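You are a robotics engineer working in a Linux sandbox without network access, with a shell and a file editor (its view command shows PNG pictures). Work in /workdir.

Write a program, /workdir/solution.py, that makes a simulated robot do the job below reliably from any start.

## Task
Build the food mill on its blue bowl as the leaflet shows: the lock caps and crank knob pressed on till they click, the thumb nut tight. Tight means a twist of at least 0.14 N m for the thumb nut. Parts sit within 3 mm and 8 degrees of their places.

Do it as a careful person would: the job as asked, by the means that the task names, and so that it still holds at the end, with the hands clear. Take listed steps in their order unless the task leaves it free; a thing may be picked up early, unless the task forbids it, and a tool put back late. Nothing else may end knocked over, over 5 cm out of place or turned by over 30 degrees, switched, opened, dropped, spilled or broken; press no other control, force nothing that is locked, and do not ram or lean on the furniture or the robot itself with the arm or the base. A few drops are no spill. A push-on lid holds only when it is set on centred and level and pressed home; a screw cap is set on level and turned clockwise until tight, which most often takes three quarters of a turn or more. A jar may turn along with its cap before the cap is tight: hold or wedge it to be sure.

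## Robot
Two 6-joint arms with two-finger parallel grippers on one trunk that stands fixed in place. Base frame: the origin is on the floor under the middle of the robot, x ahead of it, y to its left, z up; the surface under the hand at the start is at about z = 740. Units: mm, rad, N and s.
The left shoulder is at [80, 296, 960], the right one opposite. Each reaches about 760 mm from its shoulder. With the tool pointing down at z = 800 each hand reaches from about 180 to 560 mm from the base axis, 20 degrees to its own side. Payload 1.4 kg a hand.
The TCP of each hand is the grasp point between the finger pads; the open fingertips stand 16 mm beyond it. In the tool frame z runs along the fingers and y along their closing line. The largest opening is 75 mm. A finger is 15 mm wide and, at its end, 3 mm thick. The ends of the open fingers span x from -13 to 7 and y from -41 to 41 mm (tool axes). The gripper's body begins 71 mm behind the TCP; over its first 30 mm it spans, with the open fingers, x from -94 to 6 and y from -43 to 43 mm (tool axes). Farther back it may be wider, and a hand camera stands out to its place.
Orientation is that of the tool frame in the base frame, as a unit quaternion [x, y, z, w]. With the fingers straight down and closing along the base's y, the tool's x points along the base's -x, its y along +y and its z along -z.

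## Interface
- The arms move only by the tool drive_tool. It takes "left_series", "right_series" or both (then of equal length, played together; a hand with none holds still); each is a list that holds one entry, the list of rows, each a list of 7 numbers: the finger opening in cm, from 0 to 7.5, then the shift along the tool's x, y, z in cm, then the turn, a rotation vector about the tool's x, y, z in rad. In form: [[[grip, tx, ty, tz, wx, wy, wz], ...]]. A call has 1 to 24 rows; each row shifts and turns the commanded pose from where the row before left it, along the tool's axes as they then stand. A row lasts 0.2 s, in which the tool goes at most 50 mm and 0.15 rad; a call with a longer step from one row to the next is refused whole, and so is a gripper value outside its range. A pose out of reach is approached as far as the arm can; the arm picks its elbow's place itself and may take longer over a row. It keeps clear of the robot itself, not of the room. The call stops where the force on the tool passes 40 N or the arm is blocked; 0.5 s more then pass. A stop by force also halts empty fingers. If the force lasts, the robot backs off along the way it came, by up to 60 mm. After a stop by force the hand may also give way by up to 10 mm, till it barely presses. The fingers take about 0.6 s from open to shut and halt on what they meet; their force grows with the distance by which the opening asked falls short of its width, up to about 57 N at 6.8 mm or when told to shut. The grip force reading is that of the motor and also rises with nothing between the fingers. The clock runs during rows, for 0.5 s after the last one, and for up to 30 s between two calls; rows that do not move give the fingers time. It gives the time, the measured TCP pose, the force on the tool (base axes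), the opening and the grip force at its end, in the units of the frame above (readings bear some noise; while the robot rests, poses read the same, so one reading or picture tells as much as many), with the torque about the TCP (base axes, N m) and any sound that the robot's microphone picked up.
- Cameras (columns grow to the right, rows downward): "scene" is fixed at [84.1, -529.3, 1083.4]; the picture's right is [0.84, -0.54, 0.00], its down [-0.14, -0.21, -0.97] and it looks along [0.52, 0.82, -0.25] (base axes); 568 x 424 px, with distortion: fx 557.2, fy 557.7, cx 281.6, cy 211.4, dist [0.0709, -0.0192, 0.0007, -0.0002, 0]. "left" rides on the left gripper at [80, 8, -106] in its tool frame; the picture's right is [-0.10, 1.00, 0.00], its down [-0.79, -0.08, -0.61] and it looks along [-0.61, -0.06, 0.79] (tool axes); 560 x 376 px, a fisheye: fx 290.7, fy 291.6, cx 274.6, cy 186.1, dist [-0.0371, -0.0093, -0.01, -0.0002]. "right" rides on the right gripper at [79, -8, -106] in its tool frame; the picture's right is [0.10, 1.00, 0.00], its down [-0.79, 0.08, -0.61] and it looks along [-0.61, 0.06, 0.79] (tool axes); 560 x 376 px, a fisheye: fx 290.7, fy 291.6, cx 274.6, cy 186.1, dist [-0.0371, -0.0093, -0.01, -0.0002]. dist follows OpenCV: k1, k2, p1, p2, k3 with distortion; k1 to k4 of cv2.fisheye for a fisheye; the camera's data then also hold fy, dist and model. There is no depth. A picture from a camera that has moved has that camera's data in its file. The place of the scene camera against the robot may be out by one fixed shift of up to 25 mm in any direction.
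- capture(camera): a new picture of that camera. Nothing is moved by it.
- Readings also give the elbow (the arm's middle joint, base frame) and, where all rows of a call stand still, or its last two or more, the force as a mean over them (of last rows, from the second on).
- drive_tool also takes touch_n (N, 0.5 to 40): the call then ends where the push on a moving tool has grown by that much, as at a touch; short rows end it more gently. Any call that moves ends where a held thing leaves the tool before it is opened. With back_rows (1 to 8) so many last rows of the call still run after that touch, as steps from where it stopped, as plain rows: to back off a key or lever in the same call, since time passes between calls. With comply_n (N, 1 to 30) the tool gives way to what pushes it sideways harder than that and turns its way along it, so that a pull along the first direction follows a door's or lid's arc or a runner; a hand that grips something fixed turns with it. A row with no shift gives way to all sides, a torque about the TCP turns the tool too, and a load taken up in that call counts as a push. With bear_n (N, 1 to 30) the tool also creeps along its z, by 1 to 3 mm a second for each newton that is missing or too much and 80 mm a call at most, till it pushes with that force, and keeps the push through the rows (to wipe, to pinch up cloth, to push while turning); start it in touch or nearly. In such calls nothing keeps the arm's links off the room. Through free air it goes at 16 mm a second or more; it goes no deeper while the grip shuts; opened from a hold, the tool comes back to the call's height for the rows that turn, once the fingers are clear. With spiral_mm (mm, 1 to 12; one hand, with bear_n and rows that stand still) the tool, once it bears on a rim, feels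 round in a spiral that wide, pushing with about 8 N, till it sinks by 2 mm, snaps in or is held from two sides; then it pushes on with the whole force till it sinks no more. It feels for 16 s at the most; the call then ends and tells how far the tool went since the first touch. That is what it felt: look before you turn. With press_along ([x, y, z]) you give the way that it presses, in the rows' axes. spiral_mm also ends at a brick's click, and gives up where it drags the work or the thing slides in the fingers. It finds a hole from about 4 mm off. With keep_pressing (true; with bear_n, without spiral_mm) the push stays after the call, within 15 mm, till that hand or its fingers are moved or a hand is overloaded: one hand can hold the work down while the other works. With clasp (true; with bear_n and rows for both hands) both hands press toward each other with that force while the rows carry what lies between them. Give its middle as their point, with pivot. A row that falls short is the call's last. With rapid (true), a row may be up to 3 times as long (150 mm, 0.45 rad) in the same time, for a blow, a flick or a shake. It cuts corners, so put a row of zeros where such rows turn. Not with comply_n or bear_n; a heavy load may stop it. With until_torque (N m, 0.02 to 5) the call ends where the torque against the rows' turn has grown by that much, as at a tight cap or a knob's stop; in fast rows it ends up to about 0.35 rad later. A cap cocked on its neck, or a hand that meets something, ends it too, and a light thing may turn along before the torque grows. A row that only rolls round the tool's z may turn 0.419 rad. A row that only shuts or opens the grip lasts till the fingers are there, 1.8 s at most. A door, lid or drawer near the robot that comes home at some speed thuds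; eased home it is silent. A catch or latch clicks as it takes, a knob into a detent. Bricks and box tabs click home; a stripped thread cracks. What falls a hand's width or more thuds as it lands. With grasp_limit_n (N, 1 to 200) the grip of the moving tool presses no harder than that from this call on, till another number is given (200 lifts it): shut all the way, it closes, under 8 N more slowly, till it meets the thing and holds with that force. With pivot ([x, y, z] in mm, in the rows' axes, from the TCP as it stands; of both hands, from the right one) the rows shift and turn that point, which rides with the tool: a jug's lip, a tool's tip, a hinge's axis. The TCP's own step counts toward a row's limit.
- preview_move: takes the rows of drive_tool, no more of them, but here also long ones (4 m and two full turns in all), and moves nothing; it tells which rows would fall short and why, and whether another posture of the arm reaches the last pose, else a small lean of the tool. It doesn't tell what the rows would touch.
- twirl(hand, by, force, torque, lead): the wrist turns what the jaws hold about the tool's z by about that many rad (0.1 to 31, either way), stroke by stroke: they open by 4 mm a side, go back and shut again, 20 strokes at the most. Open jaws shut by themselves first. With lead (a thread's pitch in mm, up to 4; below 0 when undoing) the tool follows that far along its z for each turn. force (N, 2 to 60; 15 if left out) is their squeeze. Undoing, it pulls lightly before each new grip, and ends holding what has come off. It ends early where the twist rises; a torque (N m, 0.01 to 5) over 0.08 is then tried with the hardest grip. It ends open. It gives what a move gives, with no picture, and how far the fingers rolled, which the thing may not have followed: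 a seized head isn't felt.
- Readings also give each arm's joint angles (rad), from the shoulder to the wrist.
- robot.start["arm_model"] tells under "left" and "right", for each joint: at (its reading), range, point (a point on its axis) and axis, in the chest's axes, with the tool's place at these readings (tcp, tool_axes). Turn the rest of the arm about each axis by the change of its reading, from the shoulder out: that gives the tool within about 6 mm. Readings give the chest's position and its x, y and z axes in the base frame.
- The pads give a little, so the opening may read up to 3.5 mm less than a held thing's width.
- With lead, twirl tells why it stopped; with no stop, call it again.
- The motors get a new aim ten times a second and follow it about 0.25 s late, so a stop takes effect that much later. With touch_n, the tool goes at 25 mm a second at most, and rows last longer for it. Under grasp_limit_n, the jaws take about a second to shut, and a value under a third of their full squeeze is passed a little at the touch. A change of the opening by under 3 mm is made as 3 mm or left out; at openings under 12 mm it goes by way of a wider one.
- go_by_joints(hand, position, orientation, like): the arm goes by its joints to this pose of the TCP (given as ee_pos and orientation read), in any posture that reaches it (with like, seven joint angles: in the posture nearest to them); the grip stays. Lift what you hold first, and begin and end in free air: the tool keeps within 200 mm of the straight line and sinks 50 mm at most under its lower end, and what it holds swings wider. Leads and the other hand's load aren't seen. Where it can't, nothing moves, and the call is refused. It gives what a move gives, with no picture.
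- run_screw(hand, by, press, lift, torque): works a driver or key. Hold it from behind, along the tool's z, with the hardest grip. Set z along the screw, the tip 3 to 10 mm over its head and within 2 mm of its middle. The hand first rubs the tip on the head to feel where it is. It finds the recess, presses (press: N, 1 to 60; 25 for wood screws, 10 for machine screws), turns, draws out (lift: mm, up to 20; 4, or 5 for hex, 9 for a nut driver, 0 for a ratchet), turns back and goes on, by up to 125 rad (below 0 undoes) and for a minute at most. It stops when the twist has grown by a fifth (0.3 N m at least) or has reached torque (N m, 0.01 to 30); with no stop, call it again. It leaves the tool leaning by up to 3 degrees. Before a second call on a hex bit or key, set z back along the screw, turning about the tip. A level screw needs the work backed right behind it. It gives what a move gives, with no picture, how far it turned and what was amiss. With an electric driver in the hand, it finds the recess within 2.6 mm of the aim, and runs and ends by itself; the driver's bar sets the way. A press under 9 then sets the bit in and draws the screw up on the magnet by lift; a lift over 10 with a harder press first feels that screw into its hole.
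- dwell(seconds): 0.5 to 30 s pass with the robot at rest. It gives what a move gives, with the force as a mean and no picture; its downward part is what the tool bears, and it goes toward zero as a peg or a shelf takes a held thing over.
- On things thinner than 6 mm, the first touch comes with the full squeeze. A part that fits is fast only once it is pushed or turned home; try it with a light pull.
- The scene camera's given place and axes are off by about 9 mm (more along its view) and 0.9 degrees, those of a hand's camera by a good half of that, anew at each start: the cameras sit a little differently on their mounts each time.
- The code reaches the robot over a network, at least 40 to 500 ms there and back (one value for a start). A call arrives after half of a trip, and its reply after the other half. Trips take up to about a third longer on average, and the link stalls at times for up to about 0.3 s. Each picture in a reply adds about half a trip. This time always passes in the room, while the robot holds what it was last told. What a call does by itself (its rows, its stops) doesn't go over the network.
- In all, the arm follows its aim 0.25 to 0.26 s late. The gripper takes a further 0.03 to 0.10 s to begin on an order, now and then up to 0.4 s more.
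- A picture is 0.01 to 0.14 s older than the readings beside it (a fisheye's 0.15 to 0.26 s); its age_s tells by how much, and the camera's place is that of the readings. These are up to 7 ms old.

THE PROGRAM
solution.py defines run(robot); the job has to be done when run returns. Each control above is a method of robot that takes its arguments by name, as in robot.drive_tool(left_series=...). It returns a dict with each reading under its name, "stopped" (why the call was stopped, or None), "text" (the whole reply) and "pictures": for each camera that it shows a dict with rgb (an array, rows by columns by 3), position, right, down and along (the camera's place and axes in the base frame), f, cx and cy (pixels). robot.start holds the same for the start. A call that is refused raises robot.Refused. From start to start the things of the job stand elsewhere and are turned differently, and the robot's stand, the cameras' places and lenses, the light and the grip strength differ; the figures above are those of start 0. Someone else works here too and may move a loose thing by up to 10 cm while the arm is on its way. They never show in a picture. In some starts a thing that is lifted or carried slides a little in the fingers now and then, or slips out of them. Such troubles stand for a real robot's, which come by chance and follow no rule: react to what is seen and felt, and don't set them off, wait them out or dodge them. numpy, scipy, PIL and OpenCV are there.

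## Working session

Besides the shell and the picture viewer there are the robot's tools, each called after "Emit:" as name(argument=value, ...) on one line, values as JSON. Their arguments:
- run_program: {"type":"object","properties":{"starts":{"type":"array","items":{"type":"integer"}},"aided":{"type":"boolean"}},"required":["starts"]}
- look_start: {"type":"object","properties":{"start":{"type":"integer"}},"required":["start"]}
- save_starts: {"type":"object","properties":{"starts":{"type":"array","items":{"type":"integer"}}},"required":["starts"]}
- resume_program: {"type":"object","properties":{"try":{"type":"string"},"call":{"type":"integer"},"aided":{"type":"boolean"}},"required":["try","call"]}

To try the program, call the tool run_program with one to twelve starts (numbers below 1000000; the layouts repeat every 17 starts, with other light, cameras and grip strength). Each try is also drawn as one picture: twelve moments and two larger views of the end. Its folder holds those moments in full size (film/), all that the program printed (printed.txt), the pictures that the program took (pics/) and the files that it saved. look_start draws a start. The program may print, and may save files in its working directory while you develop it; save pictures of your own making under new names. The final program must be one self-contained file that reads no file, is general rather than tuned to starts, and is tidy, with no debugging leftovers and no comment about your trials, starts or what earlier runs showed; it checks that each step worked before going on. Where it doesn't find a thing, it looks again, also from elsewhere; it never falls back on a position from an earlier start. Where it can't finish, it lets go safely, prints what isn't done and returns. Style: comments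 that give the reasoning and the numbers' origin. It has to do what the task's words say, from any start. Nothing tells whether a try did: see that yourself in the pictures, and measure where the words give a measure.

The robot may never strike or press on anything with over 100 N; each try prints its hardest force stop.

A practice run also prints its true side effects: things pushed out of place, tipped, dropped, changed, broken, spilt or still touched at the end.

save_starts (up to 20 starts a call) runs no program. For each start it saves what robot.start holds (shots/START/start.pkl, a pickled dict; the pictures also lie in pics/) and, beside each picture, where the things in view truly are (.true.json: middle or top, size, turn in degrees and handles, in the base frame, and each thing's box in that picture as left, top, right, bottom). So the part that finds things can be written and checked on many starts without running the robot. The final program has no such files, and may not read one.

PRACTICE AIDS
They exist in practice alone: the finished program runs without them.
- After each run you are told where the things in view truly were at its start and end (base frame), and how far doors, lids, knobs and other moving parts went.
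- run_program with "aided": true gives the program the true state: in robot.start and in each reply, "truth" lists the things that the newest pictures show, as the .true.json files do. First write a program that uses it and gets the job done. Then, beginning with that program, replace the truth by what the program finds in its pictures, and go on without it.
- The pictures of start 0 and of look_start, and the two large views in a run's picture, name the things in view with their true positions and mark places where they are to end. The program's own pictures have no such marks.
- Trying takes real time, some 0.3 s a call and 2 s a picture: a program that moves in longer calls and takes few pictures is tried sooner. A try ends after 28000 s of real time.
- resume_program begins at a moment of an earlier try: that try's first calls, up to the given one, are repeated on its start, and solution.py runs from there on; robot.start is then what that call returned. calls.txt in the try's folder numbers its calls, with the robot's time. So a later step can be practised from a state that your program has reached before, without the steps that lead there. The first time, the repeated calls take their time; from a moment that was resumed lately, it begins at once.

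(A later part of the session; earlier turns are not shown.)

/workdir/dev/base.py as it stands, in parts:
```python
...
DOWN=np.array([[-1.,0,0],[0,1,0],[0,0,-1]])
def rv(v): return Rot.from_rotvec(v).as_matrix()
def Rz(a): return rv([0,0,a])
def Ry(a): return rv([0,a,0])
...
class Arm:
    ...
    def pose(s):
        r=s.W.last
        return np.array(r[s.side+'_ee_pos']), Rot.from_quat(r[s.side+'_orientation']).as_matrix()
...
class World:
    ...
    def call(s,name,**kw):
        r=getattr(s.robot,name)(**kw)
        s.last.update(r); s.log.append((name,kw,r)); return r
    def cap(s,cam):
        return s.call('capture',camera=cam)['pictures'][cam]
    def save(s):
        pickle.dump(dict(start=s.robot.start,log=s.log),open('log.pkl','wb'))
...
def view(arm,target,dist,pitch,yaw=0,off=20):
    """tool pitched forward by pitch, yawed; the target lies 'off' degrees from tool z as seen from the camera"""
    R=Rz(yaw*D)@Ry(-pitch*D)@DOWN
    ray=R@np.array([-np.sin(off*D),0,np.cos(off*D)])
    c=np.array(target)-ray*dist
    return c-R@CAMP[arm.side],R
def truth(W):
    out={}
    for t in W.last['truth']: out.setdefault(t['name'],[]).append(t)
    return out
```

Emit:
run_program(starts=[0], aided=true)

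```text
start 0: the program ran to its end; ended at 95 s after 85 calls; force stops 0; side effects: none; picture: runs/004_start0/film.png
truly, at the start (base frame, mm): mill bowl middle [525.0, 252.0, 771.0], turned -91.0 degrees; mill hopper middle [553.0, 457.0, 786.0], turned -79.0 degrees; sieve disc middle [614.0, -77.0, 754.0], turned -123.0 degrees; mill rotor middle [570.0, 109.0, 790.0], turned -51.0 degrees; rotor spring middle [348.0, 419.0, 750.0], turned 7.0 degrees; spring collar middle [342.0, 238.0, 745.0], turned -31.0 degrees; mill bridge middle [449.0, -15.0, 745.0], turned 49.0 degrees; mill crank middle [382.0, 536.0, 753.0], turned 162.0 degrees; lock cap middle [413.0, 94.0, 748.0], turned 126.0 degrees; lock cap middle [384.0, 294.0, 748.0], turned 119.0 degrees; thumb nut middle [409.0, 190.0, 751.0], turned 179.0 degrees; crank knob middle [300.0, 105.0, 751.0], turned -149.0 degrees; red tin lid middle [324.0, -165.0, 746.0], turned -91.0 degrees; annatto tin middle [409.0, -166.0, 764.0], turned -91.0 degrees; orange tin lid middle [322.0, -245.0, 746.0], turned -91.0 degrees; thyme tin middle [407.0, -246.0, 764.0], turned -91.0 degrees
truly, at the end (base frame, mm): mill bowl middle [525.0, 252.0, 771.0], turned -91.0 degrees; mill hopper middle [553.0, 457.0, 786.0], turned -79.0 degrees; sieve disc middle [614.0, -77.0, 754.0], turned -123.0 degrees; mill rotor middle [570.0, 109.0, 790.0], turned -51.0 degrees; rotor spring middle [348.0, 419.0, 750.0], turned 7.0 degrees; spring collar middle [342.0, 238.0, 745.0], turned -31.0 degrees; mill bridge middle [449.0, -15.0, 745.0], turned 49.0 degrees; mill crank middle [382.0, 536.0, 753.0], turned 162.0 degrees; lock cap middle [413.0, 94.0, 748.0], turned 126.0 degrees;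 lock cap middle [384.0, 294.0, 748.0], turned 119.0 degrees; thumb nut middle [409.0, 190.0, 751.0], turned 179.0 degrees; crank knob middle [300.0, 105.0, 751.0], turned -149.0 degrees; red tin lid middle [324.0, -165.0, 746.0], turned -91.0 degrees; annatto tin middle [409.0, -166.0, 764.0], turned -91.0 degrees; orange tin lid middle [322.0, -245.0, 746.0], turned -91.0 degrees; thyme tin middle [407.0, -246.0, 764.0], turned -91.0 degrees
-31.19 -56.4   18.91] rot [ 0.23  0.34 -0.69] F [-2.0, 1.9, -0.1] t 57.0 []
thumb nut [387.93 182.   799.58]
left cmd [387.93 182.   799.58] err [-36.53 -57.3   15.42] rot [ 0.38  2.46 -0.97] F [1.7, -0.7, -0.8] t 59.0 []
left cmd [387.93 182.   930.  ] err [-16.63 -61.9   16.  ] rot [-1.03 -3.44  0.69] F [-0.9, 1.2, -0.5] t 60.8 []
crank knob [345.69  97.   806.39]
left cmd [345.69  97.   806.39] err [-32.39 -53.1   21.71] rot [ 0.46  0.8  -1.03] F [-0.2, 1.2, 1.2] t 62.3 []
crank knob [280.33 116.   799.58]
left cmd [280.33 116.   799.58] err [-33.63 -53.2   16.02] rot [1.17 1.55 1.46] F [1.1, -1.4, 0.0] t 65.0 []
left cmd [280.33 116.   930.  ] err [-23.33 -60.8   18.  ] rot [-0.92 -1.6  -1.49] F [-2.1, 1.5, 0.2] t 67.6 []
mill bowl [559.26 244.   880.19]
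left cmd [559.26 244.   880.19] err [-62.66 -72.9   24.91] rot [ 0.11 -0.69  0.57] F [-4.8, 1.8, -0.8] t 70.0 []
mill bowl [455.23 244.   856.22]
left cmd [455.23 244.   856.22] err [-78.23 -71.1   17.38] rot [ 0.83  3.64 -1.28] F [0.2, -0.9, -0.9] t 72.0 []
left cmd [455.23 244.   930.  ] err [-55.23 -74.9   22.2 ] rot [-0.23 -3.21  0.46] F [-2.2, 1.1, -0.8] t 74.0 []
mill rotor [606.34 101.   889.41]
left cmd [606.34 101.   889.41] err [-153.24   11.7    47.29] rot [ 0.   -0.57 -0.46] F [-3.0, 1.5, 0.3] t 75.5 []
mill rotor [520.52 118.49 856.14]
left cmd [520.52 118.49 856.14] err [-164.02   13.21   39.36] rot [0.29 3.08 0.44] F [1.2, -0.6, 0.9] t 77.9 []
left cmd [520.52 118.49 930.  ] err [-146.62    9.11   44.3 ] rot [-0.69 -2.64 -0.57] F [-2.0, 1.1, -1.7] t 80.5 []
left cmd [ 330.  300. 1000.] err [-107.3  -32.4   27.9] rot [ 0.11 -0.34  0.92] F [1.3, 0.1, -0.1] t 82.5 []
sieve disc [646.41 -69.   821.87]
right cmd [646.41 -69.   821.87] err [-139.41  -70.1    72.23] rot [ 1.15 -3.78  0.69] F [-4.8, -1.0, -0.5] t 85.0 []
sieve disc [574.59 -82.83 807.48]
right cmd [574.59 -82.83 807.48] err [-158.49  -75.37   70.62] rot [-0.08  1.02 -0.78] F [2.2, 0.6, -0.7] t 87.4 []
right cmd [574.59 -82.83 930.  ] err [-148.49  -73.97   64.3 ] rot [ 0.57 -4.7   2.06] F [-3.2, -0.9, -1.3] t 89.6 []
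mill bridge [490.58  -7.   815.07]
right cmd [490.58  -7.   815.07] err [-157.58  -78.1    62.23] rot [ 0.   -1.26  2.18] F [1.2, 0.6, 0.0] t 91.3 []
mill bridge [414.78  -7.   801.68]
right cmd [414.78  -7.   801.68] err [-159.48  -79.     54.92] rot [-0.77  0.31  2.88] F [1.1, 0.3, -0.4] t 93.2 []
right cmd [414.78  -7.   930.  ] err [-151.88  -75.1    57.5 ] rot [ 0.92 -4.36  0.34] F [-1.3, -1.3, -0.7] t 95.1 []
```

```bash
cd /workdir; cat runs/004_start0/printed.txt | cut -c1-170; python3 - <<'E'
import pickle
L=pickle.load(open('runs/004_start0/log.pkl','rb'))
import re
for i,(n,k,r) in enumerate(L['log']):
    if n=='drive_tool':
        ex=[l for l in r['text'].split('\n') if not re.match(r'(left_|right_|chest|clock|left joints|right joints)',l)]
        if ex: print(i,ex)
E
```

```text
right cmd [ 273. -250. 1000.] err [ 2.1  2.2 -1.7] rot [-0.46 -0.34 -1.6 ] F [1.1, 0.6, 1.7] t 2.0 []
left cmd [ 450.  200. 1000.] err [-8.8  0.  -1. ] rot [ 0.07  2.12 -0.69] F [0.9, 0.8, 0.7] t 3.6 []
left cmd [742.19 361.05 970.12] err [-3.49  1.15  0.48] rot [-0.08  0.51  1.02] F [-4.9, 0.0, -0.6] t 6.1 []
left cmd [739.69 262.8  970.12] err [-1.69 -1.9  -5.92] rot [ 0.14  1.17 -1.12] F [0.0, -0.1, -1.8] t 7.7 []
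left cmd [737.19 164.55 970.12] err [ 3.31 -2.35  6.68] rot [-0.27 -1.34 -1.1 ] F [-4.4, 0.5, -0.6] t 9.3 []
left cmd [734.69  66.3  970.12] err [ 2.51 63.2   4.38] rot [ 0.06 -0.93 -0.77] F [-0.2, -1.5, 0.9] t 10.8 []
left cmd [693.59  66.3  895.12] err [ -5.89  65.6  -12.52] rot [ 0.98  2.77 -0.75] F [3.9, -2.1, -2.2] t 12.5 []
left cmd [696.09 164.55 895.12] err [-1.19 66.45 -6.72] rot [0.1  1.07 1.4 ] F [4.5, -0.1, -0.9] t 14.1 []
left cmd [698.59 262.8  895.12] err [-1.79 66.1  -5.92] rot [-0.06  0.82  1.43] F [0.8, -0.6, -1.5] t 15.7 []
left cmd [701.09 361.05 895.12] err [ 1.91 67.05  3.98] rot [ 0.2  -1.09  1.45] F [-4.8, -1.1, 0.8] t 17.3 []
left cmd [661.58 361.05 848.56] err [12.12 64.45  6.64] rot [-0.25 -3.54  0.4 ] F [-4.2, -1.3, -0.7] t 19.1 []
left cmd [658.08 223.5  848.56] err [-2.18 61.2  -4.96] rot [-0.39  0.7  -1.44] F [4.8, -0.5, -0.2] t 20.9 []
left cmd [654.58  85.95 848.56] err [ 4.72 60.75  4.94] rot [-0.86 -1.47 -1.47] F [-5.1, 0.6, 0.4] t 22.7 []
left cmd [ 450.  200. 1000.] err [ 23.4  54.2 -20. ] rot [ 0.34 -4.93  0.69] F [3.7, -0.9, 1.3] t 25.1 []
mill hopper [593.06 449.   906.51]
left cmd [593.06 449.   906.51] err [-103.96 -165.     64.69] rot [ 0.23 -4.93  0.8 ] F [-4.1, 0.0, -1.9] t 26.2 []
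mill hopper [535.8  449.   888.45]
left cmd [535.8  449.   888.45] err [-110.   -164.     59.85] rot [ 0.34 -2.64  0.46] F [2.4, 1.4, 0.5] t 27.6 []
mill hopper [491.43 449.   888.47]
left cmd [491.43 449.   888.47] err [-110.93 -166.3    51.03] rot [-0.24 -1.8  -0.42] F [2.1, 0.6, -0.5] t 29.4 []
mill hopper [483.48 407.63 880.58]
left cmd [483.48 407.63 880.58] err [-103.58 -167.33   54.52] rot [-0.23 -3.84 -1.05] F [-1.1, 0.9, -0.3] t 31.7 []
left cmd [483.48 407.63 930.  ] err [ -98.68 -165.53   54.8 ] rot [ 0.34 -6.88  1.26] F [-2.2, 0.9, -0.9] t 34.3 []
mill crank [426.66 528.   813.29]
left cmd [426.66 528.   813.29] err [-102.26 -166.3    52.91] rot [ 0.11 -3.32  1.03] F [-0.3, 0.9, 0.7] t 36.0 []
mill crank [378.12 522.3  813.69]
left cmd [378.12 522.3  813.69] err [-100.02 -168.7    44.71] rot [-0.53 -3.13 -2.  ] F [1.0, 0.3, 0.8] t 38.4 []
left cmd [378.12 522.3  930.  ] err [-100.02 -162.9    45.5 ] rot [ 0.69 -6.54  1.38] F [-0.3, -0.5, -0.2] t 40.8 []
rotor spring [393.69 411.   805.39]
left cmd [393.69 411.   805.39] err [-100.69 -166.2    51.31] rot [-0.69 -3.55 -1.03] F [0.6, -0.5, 0.9] t 42.5 []
rotor spring [326.93 411.   798.58]
left cmd [326.93 411.   798.58] err [ -88.73 -166.6    44.22] rot [ 0.05  1.18 -1.05] F [1.3, 0.3, 1.0] t 44.3 []
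left cmd [326.93 411.   930.  ] err [ -84.43 -167.4   -84.4 ] rot [ -0.35 -29.8   -0.46] F [-1.4, 0.9, -1.8] t 45.5 []
spring collar [387.69 230.   800.39]
left cmd [387.69 230.   800.39] err [-100.89  -58.4    11.71] rot [ -0.23 -28.82  -0.93] F [-0.9, 0.7, 0.3] t 46.9 []
spring collar [320.93 230.   793.58]
left cmd [320.93 230.   793.58] err [-32.73 -58.9   18.72] rot [-0.18  0.82 -0.64] F [0.4, -0.5, 1.9] t 48.1 []
left cmd [320.93 230.   930.  ] err [-18.03 -61.5   16.5 ] rot [-0.46 -2.98  0.69] F [-2.0, 0.5, -0.4] t 50.0 []
lock cap [429.69 286.   803.39]
left cmd [429.69 286.   803.39] err [-32.79 -57.5   19.61] rot [0.46 0.92 0.69] F [-2.3, 0.9, -0.7] t 51.7 []
lock cap [362.93 286.   796.58]
left cmd [362.93 286.   796.58] err [-41.73 -56.9   14.12] rot [ 0.1   3.65 -0.8 ] F [-0.1, -0.4, -0.6] t 53.5 []
left cmd [362.93 286.   930.  ] err [-17.23 -59.2   14.7 ] rot [-0.34 -3.32  0.57] F [-1.8, -0.8, -0.2] t 55.3 []
thumb nut [454.69 182.   806.39]
left cmd [454.69 182.   806.39] err [-31.19 -56.4   18.91] rot [ 0.23  0.34 -0.69] F [-2.0, 1.9, -0.1] t 57.0 []
thumb nut [387.93 182.   799.58]
left cmd [387.93 182.   799.58] err [-36.53 -57.3   15.42] rot [ 0.38  2.46 -0.97] F [1.7, -0.7, -0.8] t 59.0 []
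left cmd [387.93 182.   930.  ] err [-16.63 -61.9   16.  ] rot [-1.03 -3.44  0.69] F [-0.9, 1.2, -0.5] t 60.8 []
crank knob [345.69  97.   806.39]
left cmd [345.69  97.   806.39] err [-32.39 -53.1   21.71] rot [ 0.46  0.8  -1.03] F [-0.2, 1.2, 1.2] t 62.3 []
crank knob [280.33 116.   799.58]
left cmd [280.33 116.   799.58] err [-33.63 -53.2   16.02] rot [1.17 1.55 1.46] F [1.1, -1.4, 0.0] t 65.0 []
left cmd [280.33 116.   930.  ] err [-23.33 -60.8   18.  ] rot [-0.92 -1.6  -1.49] F [-2.1, 1.5, 0.2] t 67.6 []
mill bowl [559.26 244.   880.19]
left cmd [559.26 244.   880.19] err [-62.66 -72.9   24.91] rot [ 0.11 -0.69  0.57] F [-4.8, 1.8, -0.8] t 70.0 []
mill bowl [455.23 244.   856.22]
left cmd [455.23 244.   856.22] err [-78.23 -71.1   17.38] rot [ 0.83  3.64 -1.28] F [0.2, -0.9, -0.9] t 72.0 []
left cmd [455.23 244.   930.  ] err [-55.23 -74.9   22.2 ] rot [-0.23 -3.21  0.46] F [-2.2, 1.1, -0.8] t 74.0 []
mill rotor [606.34 101.   889.41]
left cmd [606.34 101.   889.41] err [-153.24   11.7    47.29] rot [ 0.   -0.57 -0.46] F [-3.0, 1.5, 0.3] t 75.5 []
mill rotor [520.52 118.49 856.14]
left cmd [520.52 118.49 856.14] err [-164.02   13.21   39.36] rot [0.29 3.08 0.44] F [1.2, -0.6, 0.9] t 77.9 []
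left cmd [520.52 118.49 930.  ] err [-146.62    9.11   44.3 ] rot [-0.69 -2.64 -0.57] F [-2.0, 1.1, -1.7] t 80.5 []
left cmd [ 330.  300. 1000.] err [-107.3  -32.4   27.9] rot [ 0.11 -0.34  0.92] F [1.3, 0.1, -0.1] t 82.5 []
sieve disc [646.41 -69.   821.87]
right cmd [646.41 -69.   821.87] err [-139.41  -70.1    72.23] rot [ 1.15 -3.78  0.69] F [-4.8, -1.0, -0.5] t 85.0 []
sieve disc [574.59 -82.83 807.48]
right cmd [574.59 -82.83 807.48] err [-158.49  -75.37   70.62] rot [-0.08  1.02 -0.78] F [2.2, 0.6, -0.7] t 87.4 []
right cmd [574.59 -82.83 930.  ] err [-148.49  -73.97   64.3 ] rot [ 0.57 -4.7   2.06] F [-3.2, -0.9, -1.3] t 89.6 []
mill bridge [490.58  -7.   815.07]
right cmd [490.58  -7.   815.07] err [-157.58  -78.1    62.23] rot [ 0.   -1.26  2.18] F [1.2, 0.6, 0.0] t 91.3 []
mill bridge [414.78  -7.   801.68]
right cmd [414.78  -7.   801.68] err [-159.48  -79.     54.92] rot [-0.77  0.31  2.88] F [1.1, 0.3, -0.4] t 93.2 []
right cmd [414.78  -7.   930.  ] err [-151.88  -75.1    57.5 ] rot [ 0.92 -4.36  0.34] F [-1.3, -1.3, -0.7] t 95.1 []
8 ['left hand out of reach, approached as far as the arm can: row 2 (row 2: the arm is stretched; short by 31.0 mm and 0.0 rad)']
24 ['left hand out of reach, approached as far as the arm can: row 7 (row 7: joint 4 at its end (1 is at the shoulder); short by 29.0 mm and 0.07 rad)']
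25 ['left hand out of reach, approached as far as the arm can: row 2 (row 2: joint 4 at its end (1 is at the shoulder); short by 38.0 mm and 0.0 rad)']
41 ["left hand out of reach, approached as far as the arm can: row 4 (row 4: the arm would meet the robot's body; short by 11.0 mm and 0.087 rad)"]
43 ["left hand out of reach, approached as far as the arm can: row 1 (row 1: the arm would meet the robot's body; short by 32.0 mm and 0.122 rad)"]
44 ["left hand out of reach, approached as far as the arm can: row 3 (row 3: the arm would meet the robot's body; short by 22.0 mm and 0.0 rad)"]
46 ["left hand out of reach, approached as far as the arm can: row 1 (row 1: the arm would meet the robot's body; short by 17.0 mm and 0.14 rad)"]
64 ['left hand out of reach, approached as far as the arm can: row 8 (row 8: joint 4 at its end (1 is at the shoulder); short by 40.0 mm and 0.0 rad)']
69 ['left hand out of reach, approached as far as the arm can: row 3 (row 3: joint 4 at its end (1 is at the shoulder); short by 18.0 mm and 0.0 rad)']
74 ['left hand out of reach, approached as far as the arm can: row 6 (row 6: joint 4 at its end (1 is at the shoulder); short by 26.0 mm and 0.0 rad)']
75 ['right hand out of reach, approached as far as the arm can: row 8 (row 8: joint 4 at its end (1 is at the shoulder); short by 36.0 mm and 0.0 rad)']
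79 ['right hand out of reach, approached as far as the arm can: row 6 (row 6: joint 4 at its end (1 is at the shoulder); short by 8.0 mm and 0.052 rad)']
```

```bash
cd /workdir; python3 -c "
import cv2,numpy as np,glob
fs=sorted(glob.glob('runs/004_start0/pics/*left.png'))[1:]
print(len(fs))
def g(i,box,k=3):
    im=cv2.imread(fs[i])[::-1,::-1][box[1]:box[3],box[0]:box[2]]
    return cv2.resize(im,None,fx=k,fy=k,interpolation=cv2.INTER_CUBIC)
b=(130,170,410,376)
ims=[g(i,b,2) for i in (0,1,2,7,6,5,8,9,10)]
cv2.imwrite('v/a.png',np.vstack([np.hstack(ims[i:i+3]) for i in (0,3,6)]))
"
```

```text
31
```

View /workdir/v/a.png

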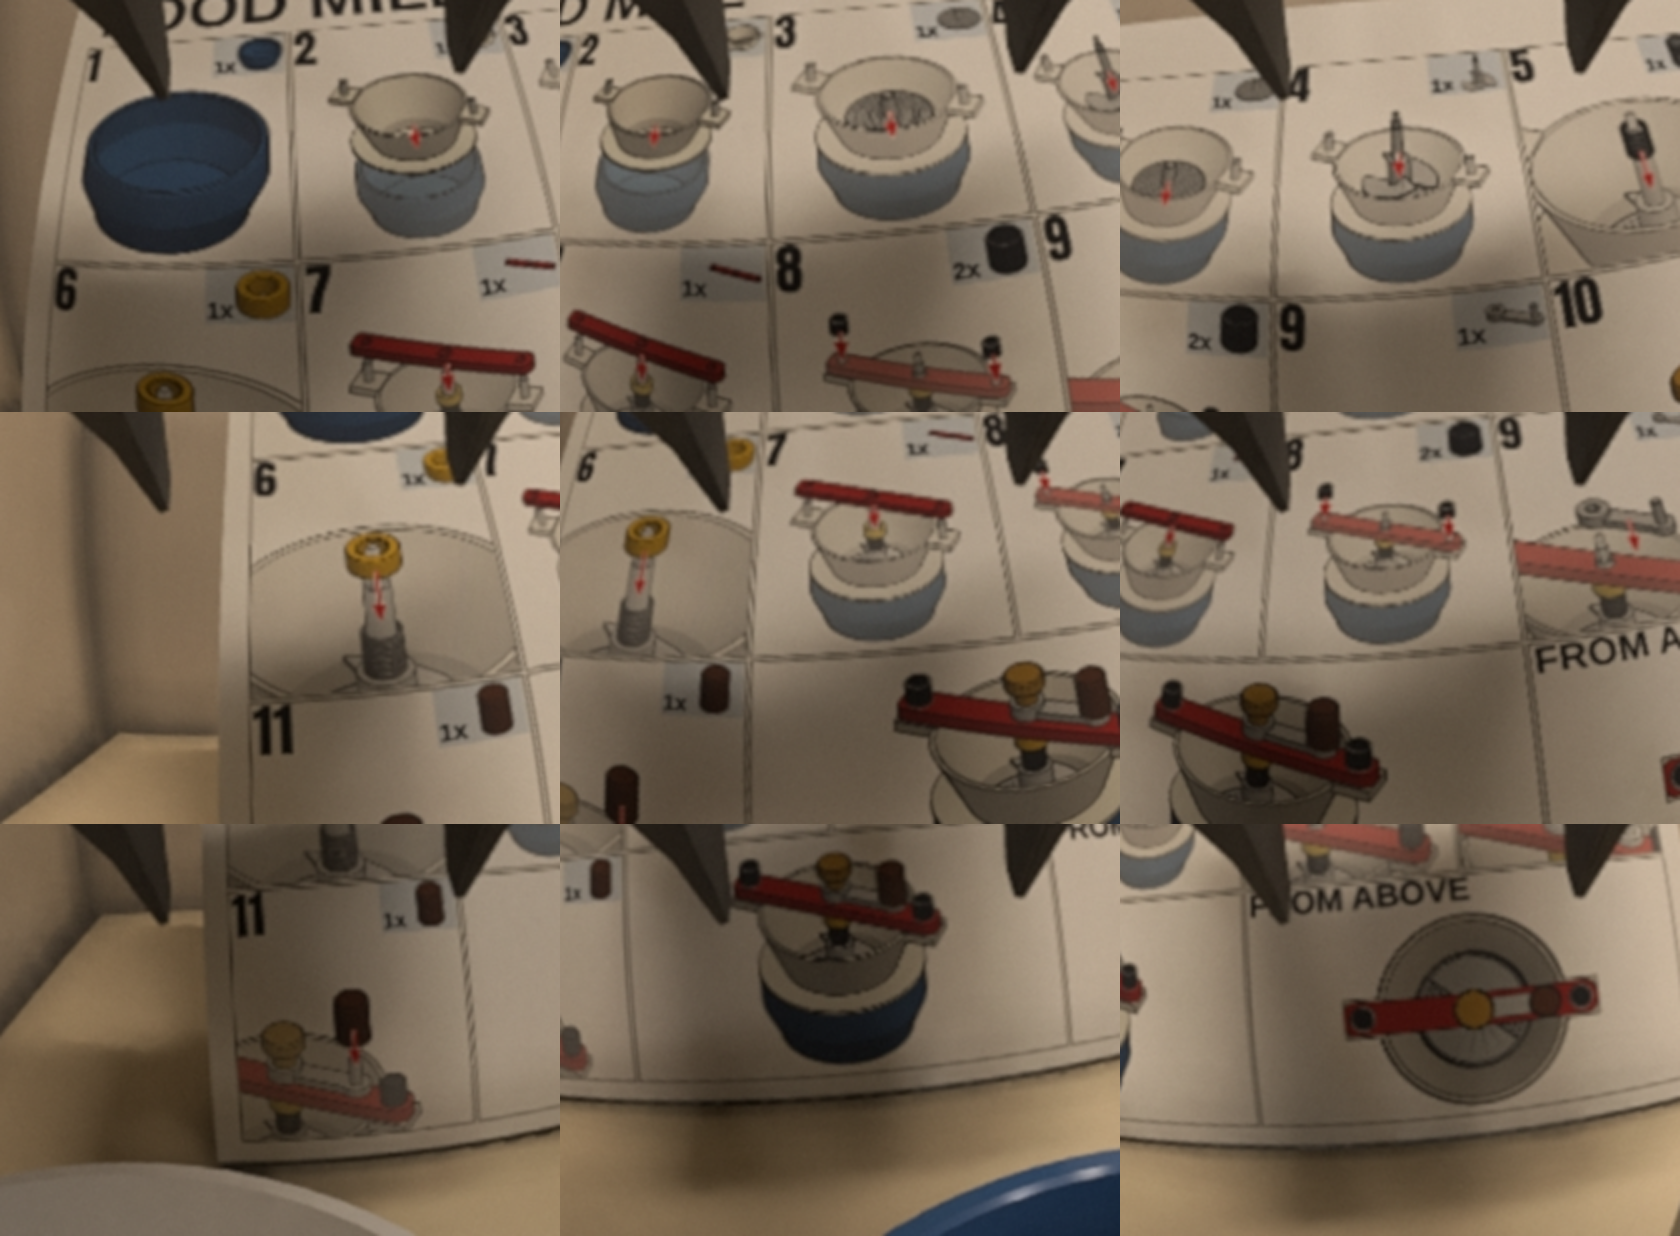

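```bash
cd /workdir; cat > dev/kin.py <<'E'
class Kin:
    def __init__(s,m,chest=(0,0,960.)):
        idx=[i for i in range(7) if np.linalg.norm(m['axis'][i])>0.5]; s.idx=idx
        s.at=np.array(m['at'])[idx]; s.rng=np.array(m['range'])[idx]
        s.pt=np.array(m['point'])[idx]+chest; a=np.array(m['axis'])[idx]; s.ax=a/np.linalg.norm(a,axis=1)[:,None]
        s.tcp=np.array(m['tcp'])+chest; s.R0=Rot.from_matrix(np.array(m['tool_axes']).T).as_matrix()
    def fk(s,q,jac=False):
        R=np.eye(3);t=np.zeros(3);P=[];A=[]
        for i in range(6):
            P.append(R@s.pt[i]+t);A.append(R@s.ax[i])
            Ri=rv(s.ax[i]*(q[i]-s.at[i])); t=t+R@(s.pt[i]-Ri@s.pt[i]); R=R@Ri
        p=R@s.tcp+t
        if not jac: return p,R@s.R0
        P=np.array(P);A=np.array(A)
        return p,R@s.R0,np.vstack([np.cross(A,p-P).T,A.T]),P,A
    def ik(s,p,R,q=None):
        q=np.array(s.at if q is None else q,float)
        for it in range(60):
            pp,RR,J,_,_=s.fk(q,True)
            e=np.r_[p-pp,200*Rot.from_matrix(R@RR.T).as_rotvec()]
            if np.linalg.norm(e)<0.05: break
            J[3:]*=200
            dq=np.linalg.solve(J.T@J+25*np.eye(6),J.T@e)
            q+=dq*min(1,0.4/np.abs(dq).max())
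        return q,np.linalg.norm(e)
    def margin(s,p,R,q=None):
        q,e=s.ik(p,R,q)
        if e>1: return -1,q
        return np.minimum(q-s.rng[:,0],s.rng[:,1]-q).min(),q
E
cat > t1.py <<'E'
exec(open('dev/base.py').read());exec(open('dev/kin.py').read())
L=pickle.load(open('runs/004_start0/log.pkl','rb'))
for side in ('left','right'):
    K=Kin(L['start']['arm_model'][side]);E=[]
    for n,k,r in L['log']:
        if n=='drive_tool':
            q=np.array(r[side+'_joint angles'])[K.idx];p,R=K.fk(q)
            E.append(np.r_[p-r[side+'_ee_pos'],Rot.from_matrix(R@Rot.from_quat(r[side+'_orientation']).as_matrix().T).as_rotvec()/D])
    print(side,np.abs(E).max(0))
    p,R,J,P,A=K.fk(np.array([0,0,0,0,np.pi/2,0]),True);print(p,R,P,A,sep='\n')
K=Kin(L['start']['arm_model']['left'])
for yaw in (0,45,90,115):
  print('roll',yaw)
  for z in (750,800,850,900,950,1000):
    ok=[r for r in range(100,800,5) if K.margin(np.array([60+r,300,z]),Rz(yaw*D)@DOWN,[0,0.5,1.3,1.3,1.57,-yaw*D*0])[0]>0]
    print('  z',z,'radius from base axis',ok[0],ok[-1])
E
python3 t1.py
```

```text
left [0.5  0.54 0.63 0.12 0.16 0.17]
[  64.07  300.07 1709.35]
[[ 1.  0.  0.]
 [-0.  1.  0.]
 [-0. -0.  1.]]
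[[  60.    300.    919.1 ]
 [  79.98  299.93  960.  ]
 [  80.02  299.97 1223.98]
 [  20.01  300.02 1469.  ]
 [ -19.45  299.99 1543.07]
 [  19.99  299.97 1578.3 ]]
[[ 0.  0. -1.]
 [ 0.  1.  0.]
 [ 0.  1.  0.]
 [ 0.  1. -0.]
 [-1.  0.  0.]
 [-0. -0. -1.]]
right [0.39 0.75 0.38 0.11 0.13 0.09]
[  64.   -299.96 1709.27]
[[ 1.  0. -0.]
 [-0.  1. -0.]
 [ 0.  0.  1.]]
[[  60.   -300.    919.1 ]
 [  79.98 -299.98  960.  ]
 [  79.97 -299.98 1223.95]
 [  19.92 -299.96 1469.02]
 [ -19.56 -299.98 1543.04]
 [  19.95 -300.   1578.32]]
[[ 0.  0.  1.]
 [ 0.  1.  0.]
 [ 0.  1. -0.]
 [ 0.  1. -0.]
 [ 1. -0.  0.]
 [-0. -0.  1.]]
roll 0
  z 750 radius from base axis 100 490
  z 800 radius from base axis 100 485
  z 850 radius from base axis 100 470
  z 900 radius from base axis 100 450
  z 950 radius from base axis 100 415
  z 1000 radius from base axis 100 350
roll 45
  z 750 radius from base axis 100 500
  z 800 radius from base axis 100 495
  z 850 radius from base axis 100 485
  z 900 radius from base axis 100 465
  z 950 radius from base axis 100 425
  z 1000 radius from base axis 105 365
roll 90
  z 750 radius from base axis 100 535
  z 800 radius from base axis 100 525
  z 850 radius from base axis 100 515
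  z 900 radius from base axis 100 495
  z 950 radius from base axis 100 455
  z 1000 radius from base axis 130 395
roll 115
  z 750 radius from base axis 110 550
  z 800 radius from base axis 100 545
  z 850 radius from base axis 100 535
  z 900 radius from base axis 100 510
  z 950 radius from base axis 100 475
  z 1000 radius from base axis 150 415
```

```bash
cd /workdir; cat > t2.py <<'E'
exec(open('dev/base.py').read());exec(open('dev/kin.py').read())
import sys
L=pickle.load(open(sys.argv[1]+'/log.pkl','rb'))
side='left';S=L['start']
K=Kin(S['arm_model'][side]);cp=np.array(S[side+'_ee_pos']);cR=Rot.from_quat(S[side+'_orientation']).as_matrix();q0=K.at.copy()
for n,k,r in L['log']:
    if n=='drive_tool' and side+'_series' in k:
        if 'out of reach' in r['text']: break
        for row in k[side+'_series'][0]:
            cp=cp+cR@np.array(row[1:4])*10;cR=cR@rv(row[4:])
        q=np.array(r[side+'_joint angles'])[K.idx]
        qc,_=K.ik(cp,cR,q)
        print('moved',(q-q0)/D,'q-qc',(q-qc)/D);q0=q
E
python3 t2.py runs/003_start0; echo; python3 t2.py runs/004_start0
```

```text
moved [ 6.42  5.48 -2.57 -2.22 -0.09  6.04] q-qc [-0.19 -0.45  0.61  0.16 -0.27 -1.05]
moved [ 0.    0.    0.   -0.11  0.    0.46] q-qc [-0.19 -0.45  0.61  0.04 -0.27 -0.6 ]
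moved [0. 0. 0. 0. 0. 0.] q-qc [-0.19 -0.45  0.61  0.04 -0.27 -0.6 ]
moved [ -1.95  -1.15  17.02 -62.45  11.57  -6.07] q-qc [ 0.04 -0.04 -0.49  3.1  -0.51  0.9 ]
moved [ -9.11  11.75 -11.34  -8.02  -5.27  -6.47] q-qc [-0.24 -0.24  0.37  0.69  0.58  0.7 ]
moved [ 11.8    9.4  -14.27   4.01   7.79   5.39] q-qc [-0.25 -0.48  0.82 -1.64 -1.22 -0.94]
moved [ 10.77  11.17 -19.08   9.8    8.48   6.76] q-qc [-0.12 -0.72  1.11 -2.07 -1.18 -1.04]
moved [ -0.29  -4.58  26.99 -18.11   0.8    0.52] q-qc [-0.06  0.46 -0.27  2.53 -0.11 -0.29]
moved [-11.4   -8.31  14.21  -9.63  -8.02  -6.19] q-qc [ 0.07  0.27 -0.03  1.11  1.03  0.91]
moved [-13.18  -3.38   5.96  -3.95 -10.6   -7.68] q-qc [ 0.03  0.52 -0.06  0.7   1.12  0.97]
moved [ 10.77  -7.22 -29.39  69.27   0.63  10.2 ] q-qc [-0.06 -0.66  1.17 -2.25  0.05 -0.57]

moved [  5.15   4.16   0.76 -31.61   7.35   3.23] q-qc [ 0.05 -0.2  -0.14  2.28 -0.83 -0.29]
moved [-22.4   45.49 -46.64 -33.29 -11.69 -16.21] q-qc [ 0.08 -0.99  1.38 -0.04  1.01  0.54]
moved [ 9.97 -0.52  1.89 -0.69  6.93  3.61] q-qc [-0.07  0.51 -0.53  1.15 -0.98 -0.6 ]
moved [  9.91   6.3  -13.06   4.87   8.71   4.7 ] q-qc [-0.12  0.19 -0.84 -0.76 -1.04 -0.68]
```

```bash
cd /workdir; cat > dev/base2.py <<'E'
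def jmove(arm,p,R,grip=None,quiet=False):
    """joint-interpolated move"""
    K=arm.K
    qm=np.array(arm.W.last[arm.side+'_joint angles'])[K.idx]
    q0,_=K.ik(arm.cp,arm.cR,qm)
    m,q1=K.margin(np.array(p,float),R,q0)
    if m<0.02:
        m,q1=K.margin(np.array(p,float),R,[0,0.5,1.3,1.0,1.57,0])
    if m<0.02: print('unreachable',p,m,q1); return None
    n=1
    while True:
        P=[K.fk(q0+(q1-q0)*i/n) for i in range(n+1)]
        st=[(a[1].T@(b[0]-a[0]),Rot.from_matrix(a[1].T@b[1]).as_rotvec()) for a,b in zip(P,P[1:])]
        if max(np.linalg.norm(a) for a,b in st)<40 and max(np.linalg.norm(b) for a,b in st)<0.14: break
        n+=1
    if grip is not None: arm.grip=grip
    rows=[[arm.grip/10]+[float(x) for x in a/10]+[float(x) for x in b] for a,b in st]
    for i in range(0,len(rows),24):
        t=arm.W.robot.preview_move(**{arm.side+'_series':[rows[i:i+24]]})['text']
        if 'every row' not in t: print('preview',p,t); return None
        r=arm.W.call('drive_tool',**{arm.side+'_series':[rows[i:i+24]]})
        arm.cp,arm.cR=P[min(i+24,n)]
        if r['stopped'] or 'out of reach' in r['text']:
            print('STOP',r['stopped']); arm.cp,arm.cR=arm.pose(); return None
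    pp,RR=arm.pose()
    if not quiet: print(arm.side,'cmd',arm.cp,'err',pp-arm.cp,'rot',Rot.from_matrix(RR@R.T).as_rotvec()/D)
    return r
def setup(robot):
    W=World(robot)
    for a in (W.L,W.R): a.K=Kin(robot.start['arm_model'][a.side])
    return W
E
cat > dev/e3.py <<'E'
def run(robot):
    W=setup(robot); L=W.L; R=W.R
    T=truth(W)
    jmove(R,[273,-300,1000],DOWN)
    def shots(arm,name,i,views,dz=0):
        c=np.array(T[name][i]['centre'])+[0,0,dz]
        first=True
        for dist,pitch,yaw,off in views:
            p,Rr=view(arm,c,dist,pitch,yaw,off)
            print(name,len(W.log))
            if first: jmove(arm,p*[1,1,0]+[0,0,max(920,p[2])],Ry(-25*D)@Rr,quiet=True); first=False
            if jmove(arm,p,Rr): W.cap(arm.side)
        jmove(arm,arm.cp*[1,1,0]+[0,0,max(920,arm.cp[2])],Ry(-30*D)@DOWN,quiet=True)
    shots(L,'mill hopper',0,[(215,15,0,5),(215,20,0,20),(215,45,0,15),(190,65,20,10)])
    shots(L,'mill crank',0,[(150,0,0,8),(140,40,60,10)])
    shots(L,'rotor spring',0,[(145,0,0,8),(135,30,20,10)])
    shots(L,'spring collar',0,[(145,0,0,8),(135,30,0,10)])
    shots(L,'lock cap',1,[(145,0,0,8),(130,40,0,10)])
    shots(L,'thumb nut',0,[(150,0,0,8),(125,50,-20,10)])
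    shots(L,'crank knob',0,[(150,0,-40,8),(130,40,-50,10)])
    shots(L,'mill bowl',0,[(200,15,0,5),(200,60,0,15)])
    shots(L,'mill rotor',0,[(195,25,-20,5),(170,45,-20,10),(130,70,-40,10)])
    jmove(L,[330,300,1000],DOWN)
    shots(R,'sieve disc',0,[(150,25,20,5),(130,60,20,10)])
    shots(R,'mill bridge',0,[(160,10,0,5),(150,40,30,10)])
    shots(R,'mill rotor',0,[(130,70,40,10)],dz=20)
    W.save()
E
cat dev/base.py dev/kin.py dev/base2.py dev/e3.py > solution.py
```

```text
(no output)
```

Emit:
run_program(starts=[0], aided=true)

```text
start 0: the program ran to its end; ended at 104 s after 116 calls; force stops 1, the hardest at 40 N; side effects: none; picture: runs/005_start0/film.png
truly, at the start (base frame, mm): mill bowl middle [525.0, 252.0, 771.0], turned -91.0 degrees; mill hopper middle [553.0, 457.0, 786.0], turned -79.0 degrees; sieve disc middle [614.0, -77.0, 754.0], turned -123.0 degrees; mill rotor middle [570.0, 109.0, 790.0], turned -51.0 degrees; rotor spring middle [348.0, 419.0, 750.0], turned 7.0 degrees; spring collar middle [342.0, 238.0, 745.0], turned -31.0 degrees; mill bridge middle [449.0, -15.0, 745.0], turned 49.0 degrees; mill crank middle [382.0, 536.0, 753.0], turned 162.0 degrees; lock cap middle [413.0, 94.0, 748.0], turned 126.0 degrees; lock cap middle [384.0, 294.0, 748.0], turned 119.0 degrees; thumb nut middle [409.0, 190.0, 751.0], turned 179.0 degrees; crank knob middle [300.0, 105.0, 751.0], turned -149.0 degrees; red tin lid middle [324.0, -165.0, 746.0], turned -91.0 degrees; annatto tin middle [409.0, -166.0, 764.0], turned -91.0 degrees; orange tin lid middle [322.0, -245.0, 746.0], turned -91.0 degrees; thyme tin middle [407.0, -246.0, 764.0], turned -91.0 degrees
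truly, at the end (base frame, mm): mill bowl middle [480.0, 228.0, 771.0], turned -116.0 degrees; mill hopper middle [553.0, 457.0, 786.0], turned -79.0 degrees; sieve disc middle [614.0, -77.0, 754.0], turned -123.0 degrees; mill rotor middle [570.0, 109.0, 790.0], turned -51.0 degrees; rotor spring middle [348.0, 419.0, 750.0], turned 7.0 degrees; spring collar middle [342.0, 238.0, 745.0], turned -31.0 degrees; mill bridge middle [449.0, -15.0, 745.0], turned 49.0 degrees; mill crank middle [382.0, 536.0, 753.0], turned 162.0 degrees; lock cap middle [413.0, 94.0, 748.0], turned 126.0 degrees; lock cap middle [384.0, 294.0, 748.0], turned 119.0 degrees; thumb nut middle [409.0, 190.0, 751.0], turned 179.0 degrees; crank knob middle [300.0, 105.0, 751.0], turned -149.0 degrees; leaflet middle [774.0, 249.0, 873.0], turned -91.0 degrees; annatto tin middle [409.0, -166.0, 764.0], turned -91.0 degrees; spice deck middle [548.0, -233.0, 755.0], turned -76.0 degrees; thyme tin middle [407.0, -246.0, 764.0], turned -91.0 degrees
] err [-6.53 -0.1  -6.72] rot [-0.19  2.08  0.17]
mill hopper 6
left cmd [505.32 431.13 862.88] err [ -6.22  -4.73 -11.78] rot [-0.61  3.25 -1.73]
mill crank 9
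left cmd [441.11 527.99 795.54] err [ 3.09 -1.69  0.36] rot [-0.46 -1.26 -0.57]
mill crank 12
left cmd [400.01 551.2  813.21] err [-2.91 -3.5  -3.61] rot [-0.89  1.13 -0.92]
rotor spring 15
left cmd [407.81 411.   787.59] err [ 1.29 -1.5   0.41] rot [-0.34 -0.8  -0.34]
rotor spring 18
left cmd [384.1  423.63 801.62] err [-8.1  -3.23 -3.92] rot [-0.58  2.56 -0.84]
spring collar 21
left cmd [401.8 230.  782.6] err [2.  0.7 1. ] rot [ 0.46 -0.8   0.57]
spring collar 24
left cmd [377.51 230.   796.62] err [-10.31   1.1   -4.72] rot [ 0.21  3.18 -0.77]
lock cap 27
STOP stopped in row 4 (left hand): the force on the tool passed its limit at 40 N (the readings are from after the stop); the commanded pose is now the measured one
lock cap 29
left cmd [413.83 286.   801.78] err [-6.53 -0.3  -7.98] rot [0.36 2.44 0.01]
thumb nut 32
left cmd [468.1  182.01 793.54] err [13.6   2.29  1.86] rot [ 1.15 -3.9   0.34]
thumb nut 35
left cmd [429.16 174.15 806.65] err [-1.86  5.05 -8.05] rot [1.1  1.46 1.33]
crank knob 38
left cmd [340.15  60.87 793.54] err [ 7.75  2.93 -1.34] rot [ 0.91 -2.53  0.85]
crank knob 41
left cmd [313.05  77.   804.78] err [ 1.85  4.8  -7.18] rot [1.51 0.16 1.09]
mill bowl 44
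left cmd [561.3  244.   877.25] err [7.5  1.1  5.35] rot [ 0.55 -2.38  0.19]
mill bowl 47
left cmd [463.61 244.   839.05] err [ -4.81   0.7  -12.35] rot [ 0.53  2.77 -0.23]
mill rotor 50
left cmd [585.85  94.72 896.61] err [14.05 -0.62  7.39] rot [ 0.25 -4.33  0.04]
mill rotor 53
left cmd [560.   104.13 869.12] err [-0.2   3.17 -3.12] rot [1.01 0.44 0.31]
mill rotor 55
left cmd [564.05 103.55 851.5 ] err [ 1.55  5.25 -4.2 ] rot [0.92 1.42 1.78]
left cmd [ 330.    299.99 1000.  ] err [ 4.    0.31 -1.8 ] rot [ 1.37 -1.83  1.26]
sieve disc 59
unreachable [650.16 -55.32 821.22] -1 [ 0.4   1.57 -0.11  1.21  1.59  0.04]
sieve disc 60
right cmd [619.84 -66.36 813.87] err [ -6.94 -11.44 -16.07] rot [-2.52  3.26 -0.76]
unreachable [619.84 -66.36 920.  ] -1 [ 0.43  1.4  -0.14  1.35  1.78  0.37]
mill bridge 62
unreachable [503.8   -7.   808.88] -1 [0.57 1.36 0.3  1.33 1.66 0.56]
mill bridge 63
right cmd [456.9  -1.2 811. ] err [ -5.2 -11.4 -10.3] rot [-2.    2.65 -2.51]
mill rotor 66
right cmd [563.78 114.23 870.55] err [ 5.92 -3.23  4.75] rot [-0.14 -1.82 -0.6 ]
unreachable [563.78 114.23 920.  ] -1 [0.73 1.31 0.11 1.29 1.91 0.66]
```

```bash
cd /workdir; cat runs/005_start0/printed.txt | grep -v '^left cmd' | grep -v '^right cmd'
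```

```text
mill hopper 1
unreachable [584.17 449.   906.35] -1 [-0.28  1.08  0.5   1.3   1.5  -0.27]
mill hopper 2
mill hopper 4
mill hopper 6
mill crank 9
mill crank 12
rotor spring 15
rotor spring 18
spring collar 21
spring collar 24
lock cap 27
STOP stopped in row 4 (left hand): the force on the tool passed its limit at 40 N (the readings are from after the stop); the commanded pose is now the measured one
lock cap 29
thumb nut 32
thumb nut 35
crank knob 38
crank knob 41
mill bowl 44
mill bowl 47
mill rotor 50
mill rotor 53
mill rotor 55
sieve disc 59
unreachable [650.16 -55.32 821.22] -1 [ 0.4   1.57 -0.11  1.21  1.59  0.04]
sieve disc 60
unreachable [619.84 -66.36 920.  ] -1 [ 0.43  1.4  -0.14  1.35  1.78  0.37]
mill bridge 62
unreachable [503.8   -7.   808.88] -1 [0.57 1.36 0.3  1.33 1.66 0.56]
mill bridge 63
mill rotor 66
unreachable [563.78 114.23 920.  ] -1 [0.73 1.31 0.11 1.29 1.91 0.66]
```

```bash
cd /workdir; cat > crop.py <<'E'
import pickle,sys,cv2,numpy as np
def load(run):
    L=pickle.load(open(f'runs/{run}/log.pkl','rb'))
    return L,[(i,k['camera'],r) for i,(n,k,r) in enumerate(L['log']) if n=='capture']
def crop(r,cam,name,size=400,j=0,pad=1.25,flip=True):
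    im=r['pictures'][cam]['rgb'][:,:,::-1]
    ts=[t for t in r['truth'] if t['name']==name and 'box' in t]
    if not ts: return np.zeros((size,size,3),np.uint8)
    ts.sort(key=lambda t:-(t['box'][2]-t['box'][0])*(t['box'][3]-t['box'][1]))
    b=ts[j]['box'];c=((b[0]+b[2])/2,(b[1]+b[3])/2);h=max(b[2]-b[0],b[3]-b[1])*pad
    k=size/h;s=-1 if flip else 1
    M=np.array([[s*k,0,size/2-s*k*c[0]],[0,s*k,size/2-s*k*c[1]]])
    return cv2.warpAffine(np.ascontiguousarray(im),M,(size,size),flags=cv2.INTER_CUBIC)
def sheet(ims,n,fn='v/a.png'):
    ims=list(ims)
    while len(ims)%n: ims.append(ims[0]*0)
    cv2.imwrite(fn,np.vstack([np.hstack(ims[i:i+n]) for i in range(0,len(ims),n)]))
E
python3 - <<'E'
from crop import *
L,C=load('005_start0')
names=['mill hopper']*3+['mill crank']*2+['rotor spring']*2+['spring collar']*2+['lock cap']*1+['thumb nut']*2+['crank knob']*2+['mill bowl']*2+['mill rotor']*3+['sieve disc','mill bridge','mill rotor']
print(len(C),len(names))
ims=[crop(r,c,n,330) for (i,c,r),n in zip(C,names)]
sheet([ims[i] for i in (3,4,5,6,7,8,9,10,11,12,13,14,15,19,20)],5)
ims=[crop(r,c,n,520,pad=1.1) for (i,c,r),n in zip(C,names)]
sheet([ims[i] for i in (0,1,2,16,17,21)],3,'v/b.png')
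E
```

```text
22 22
```

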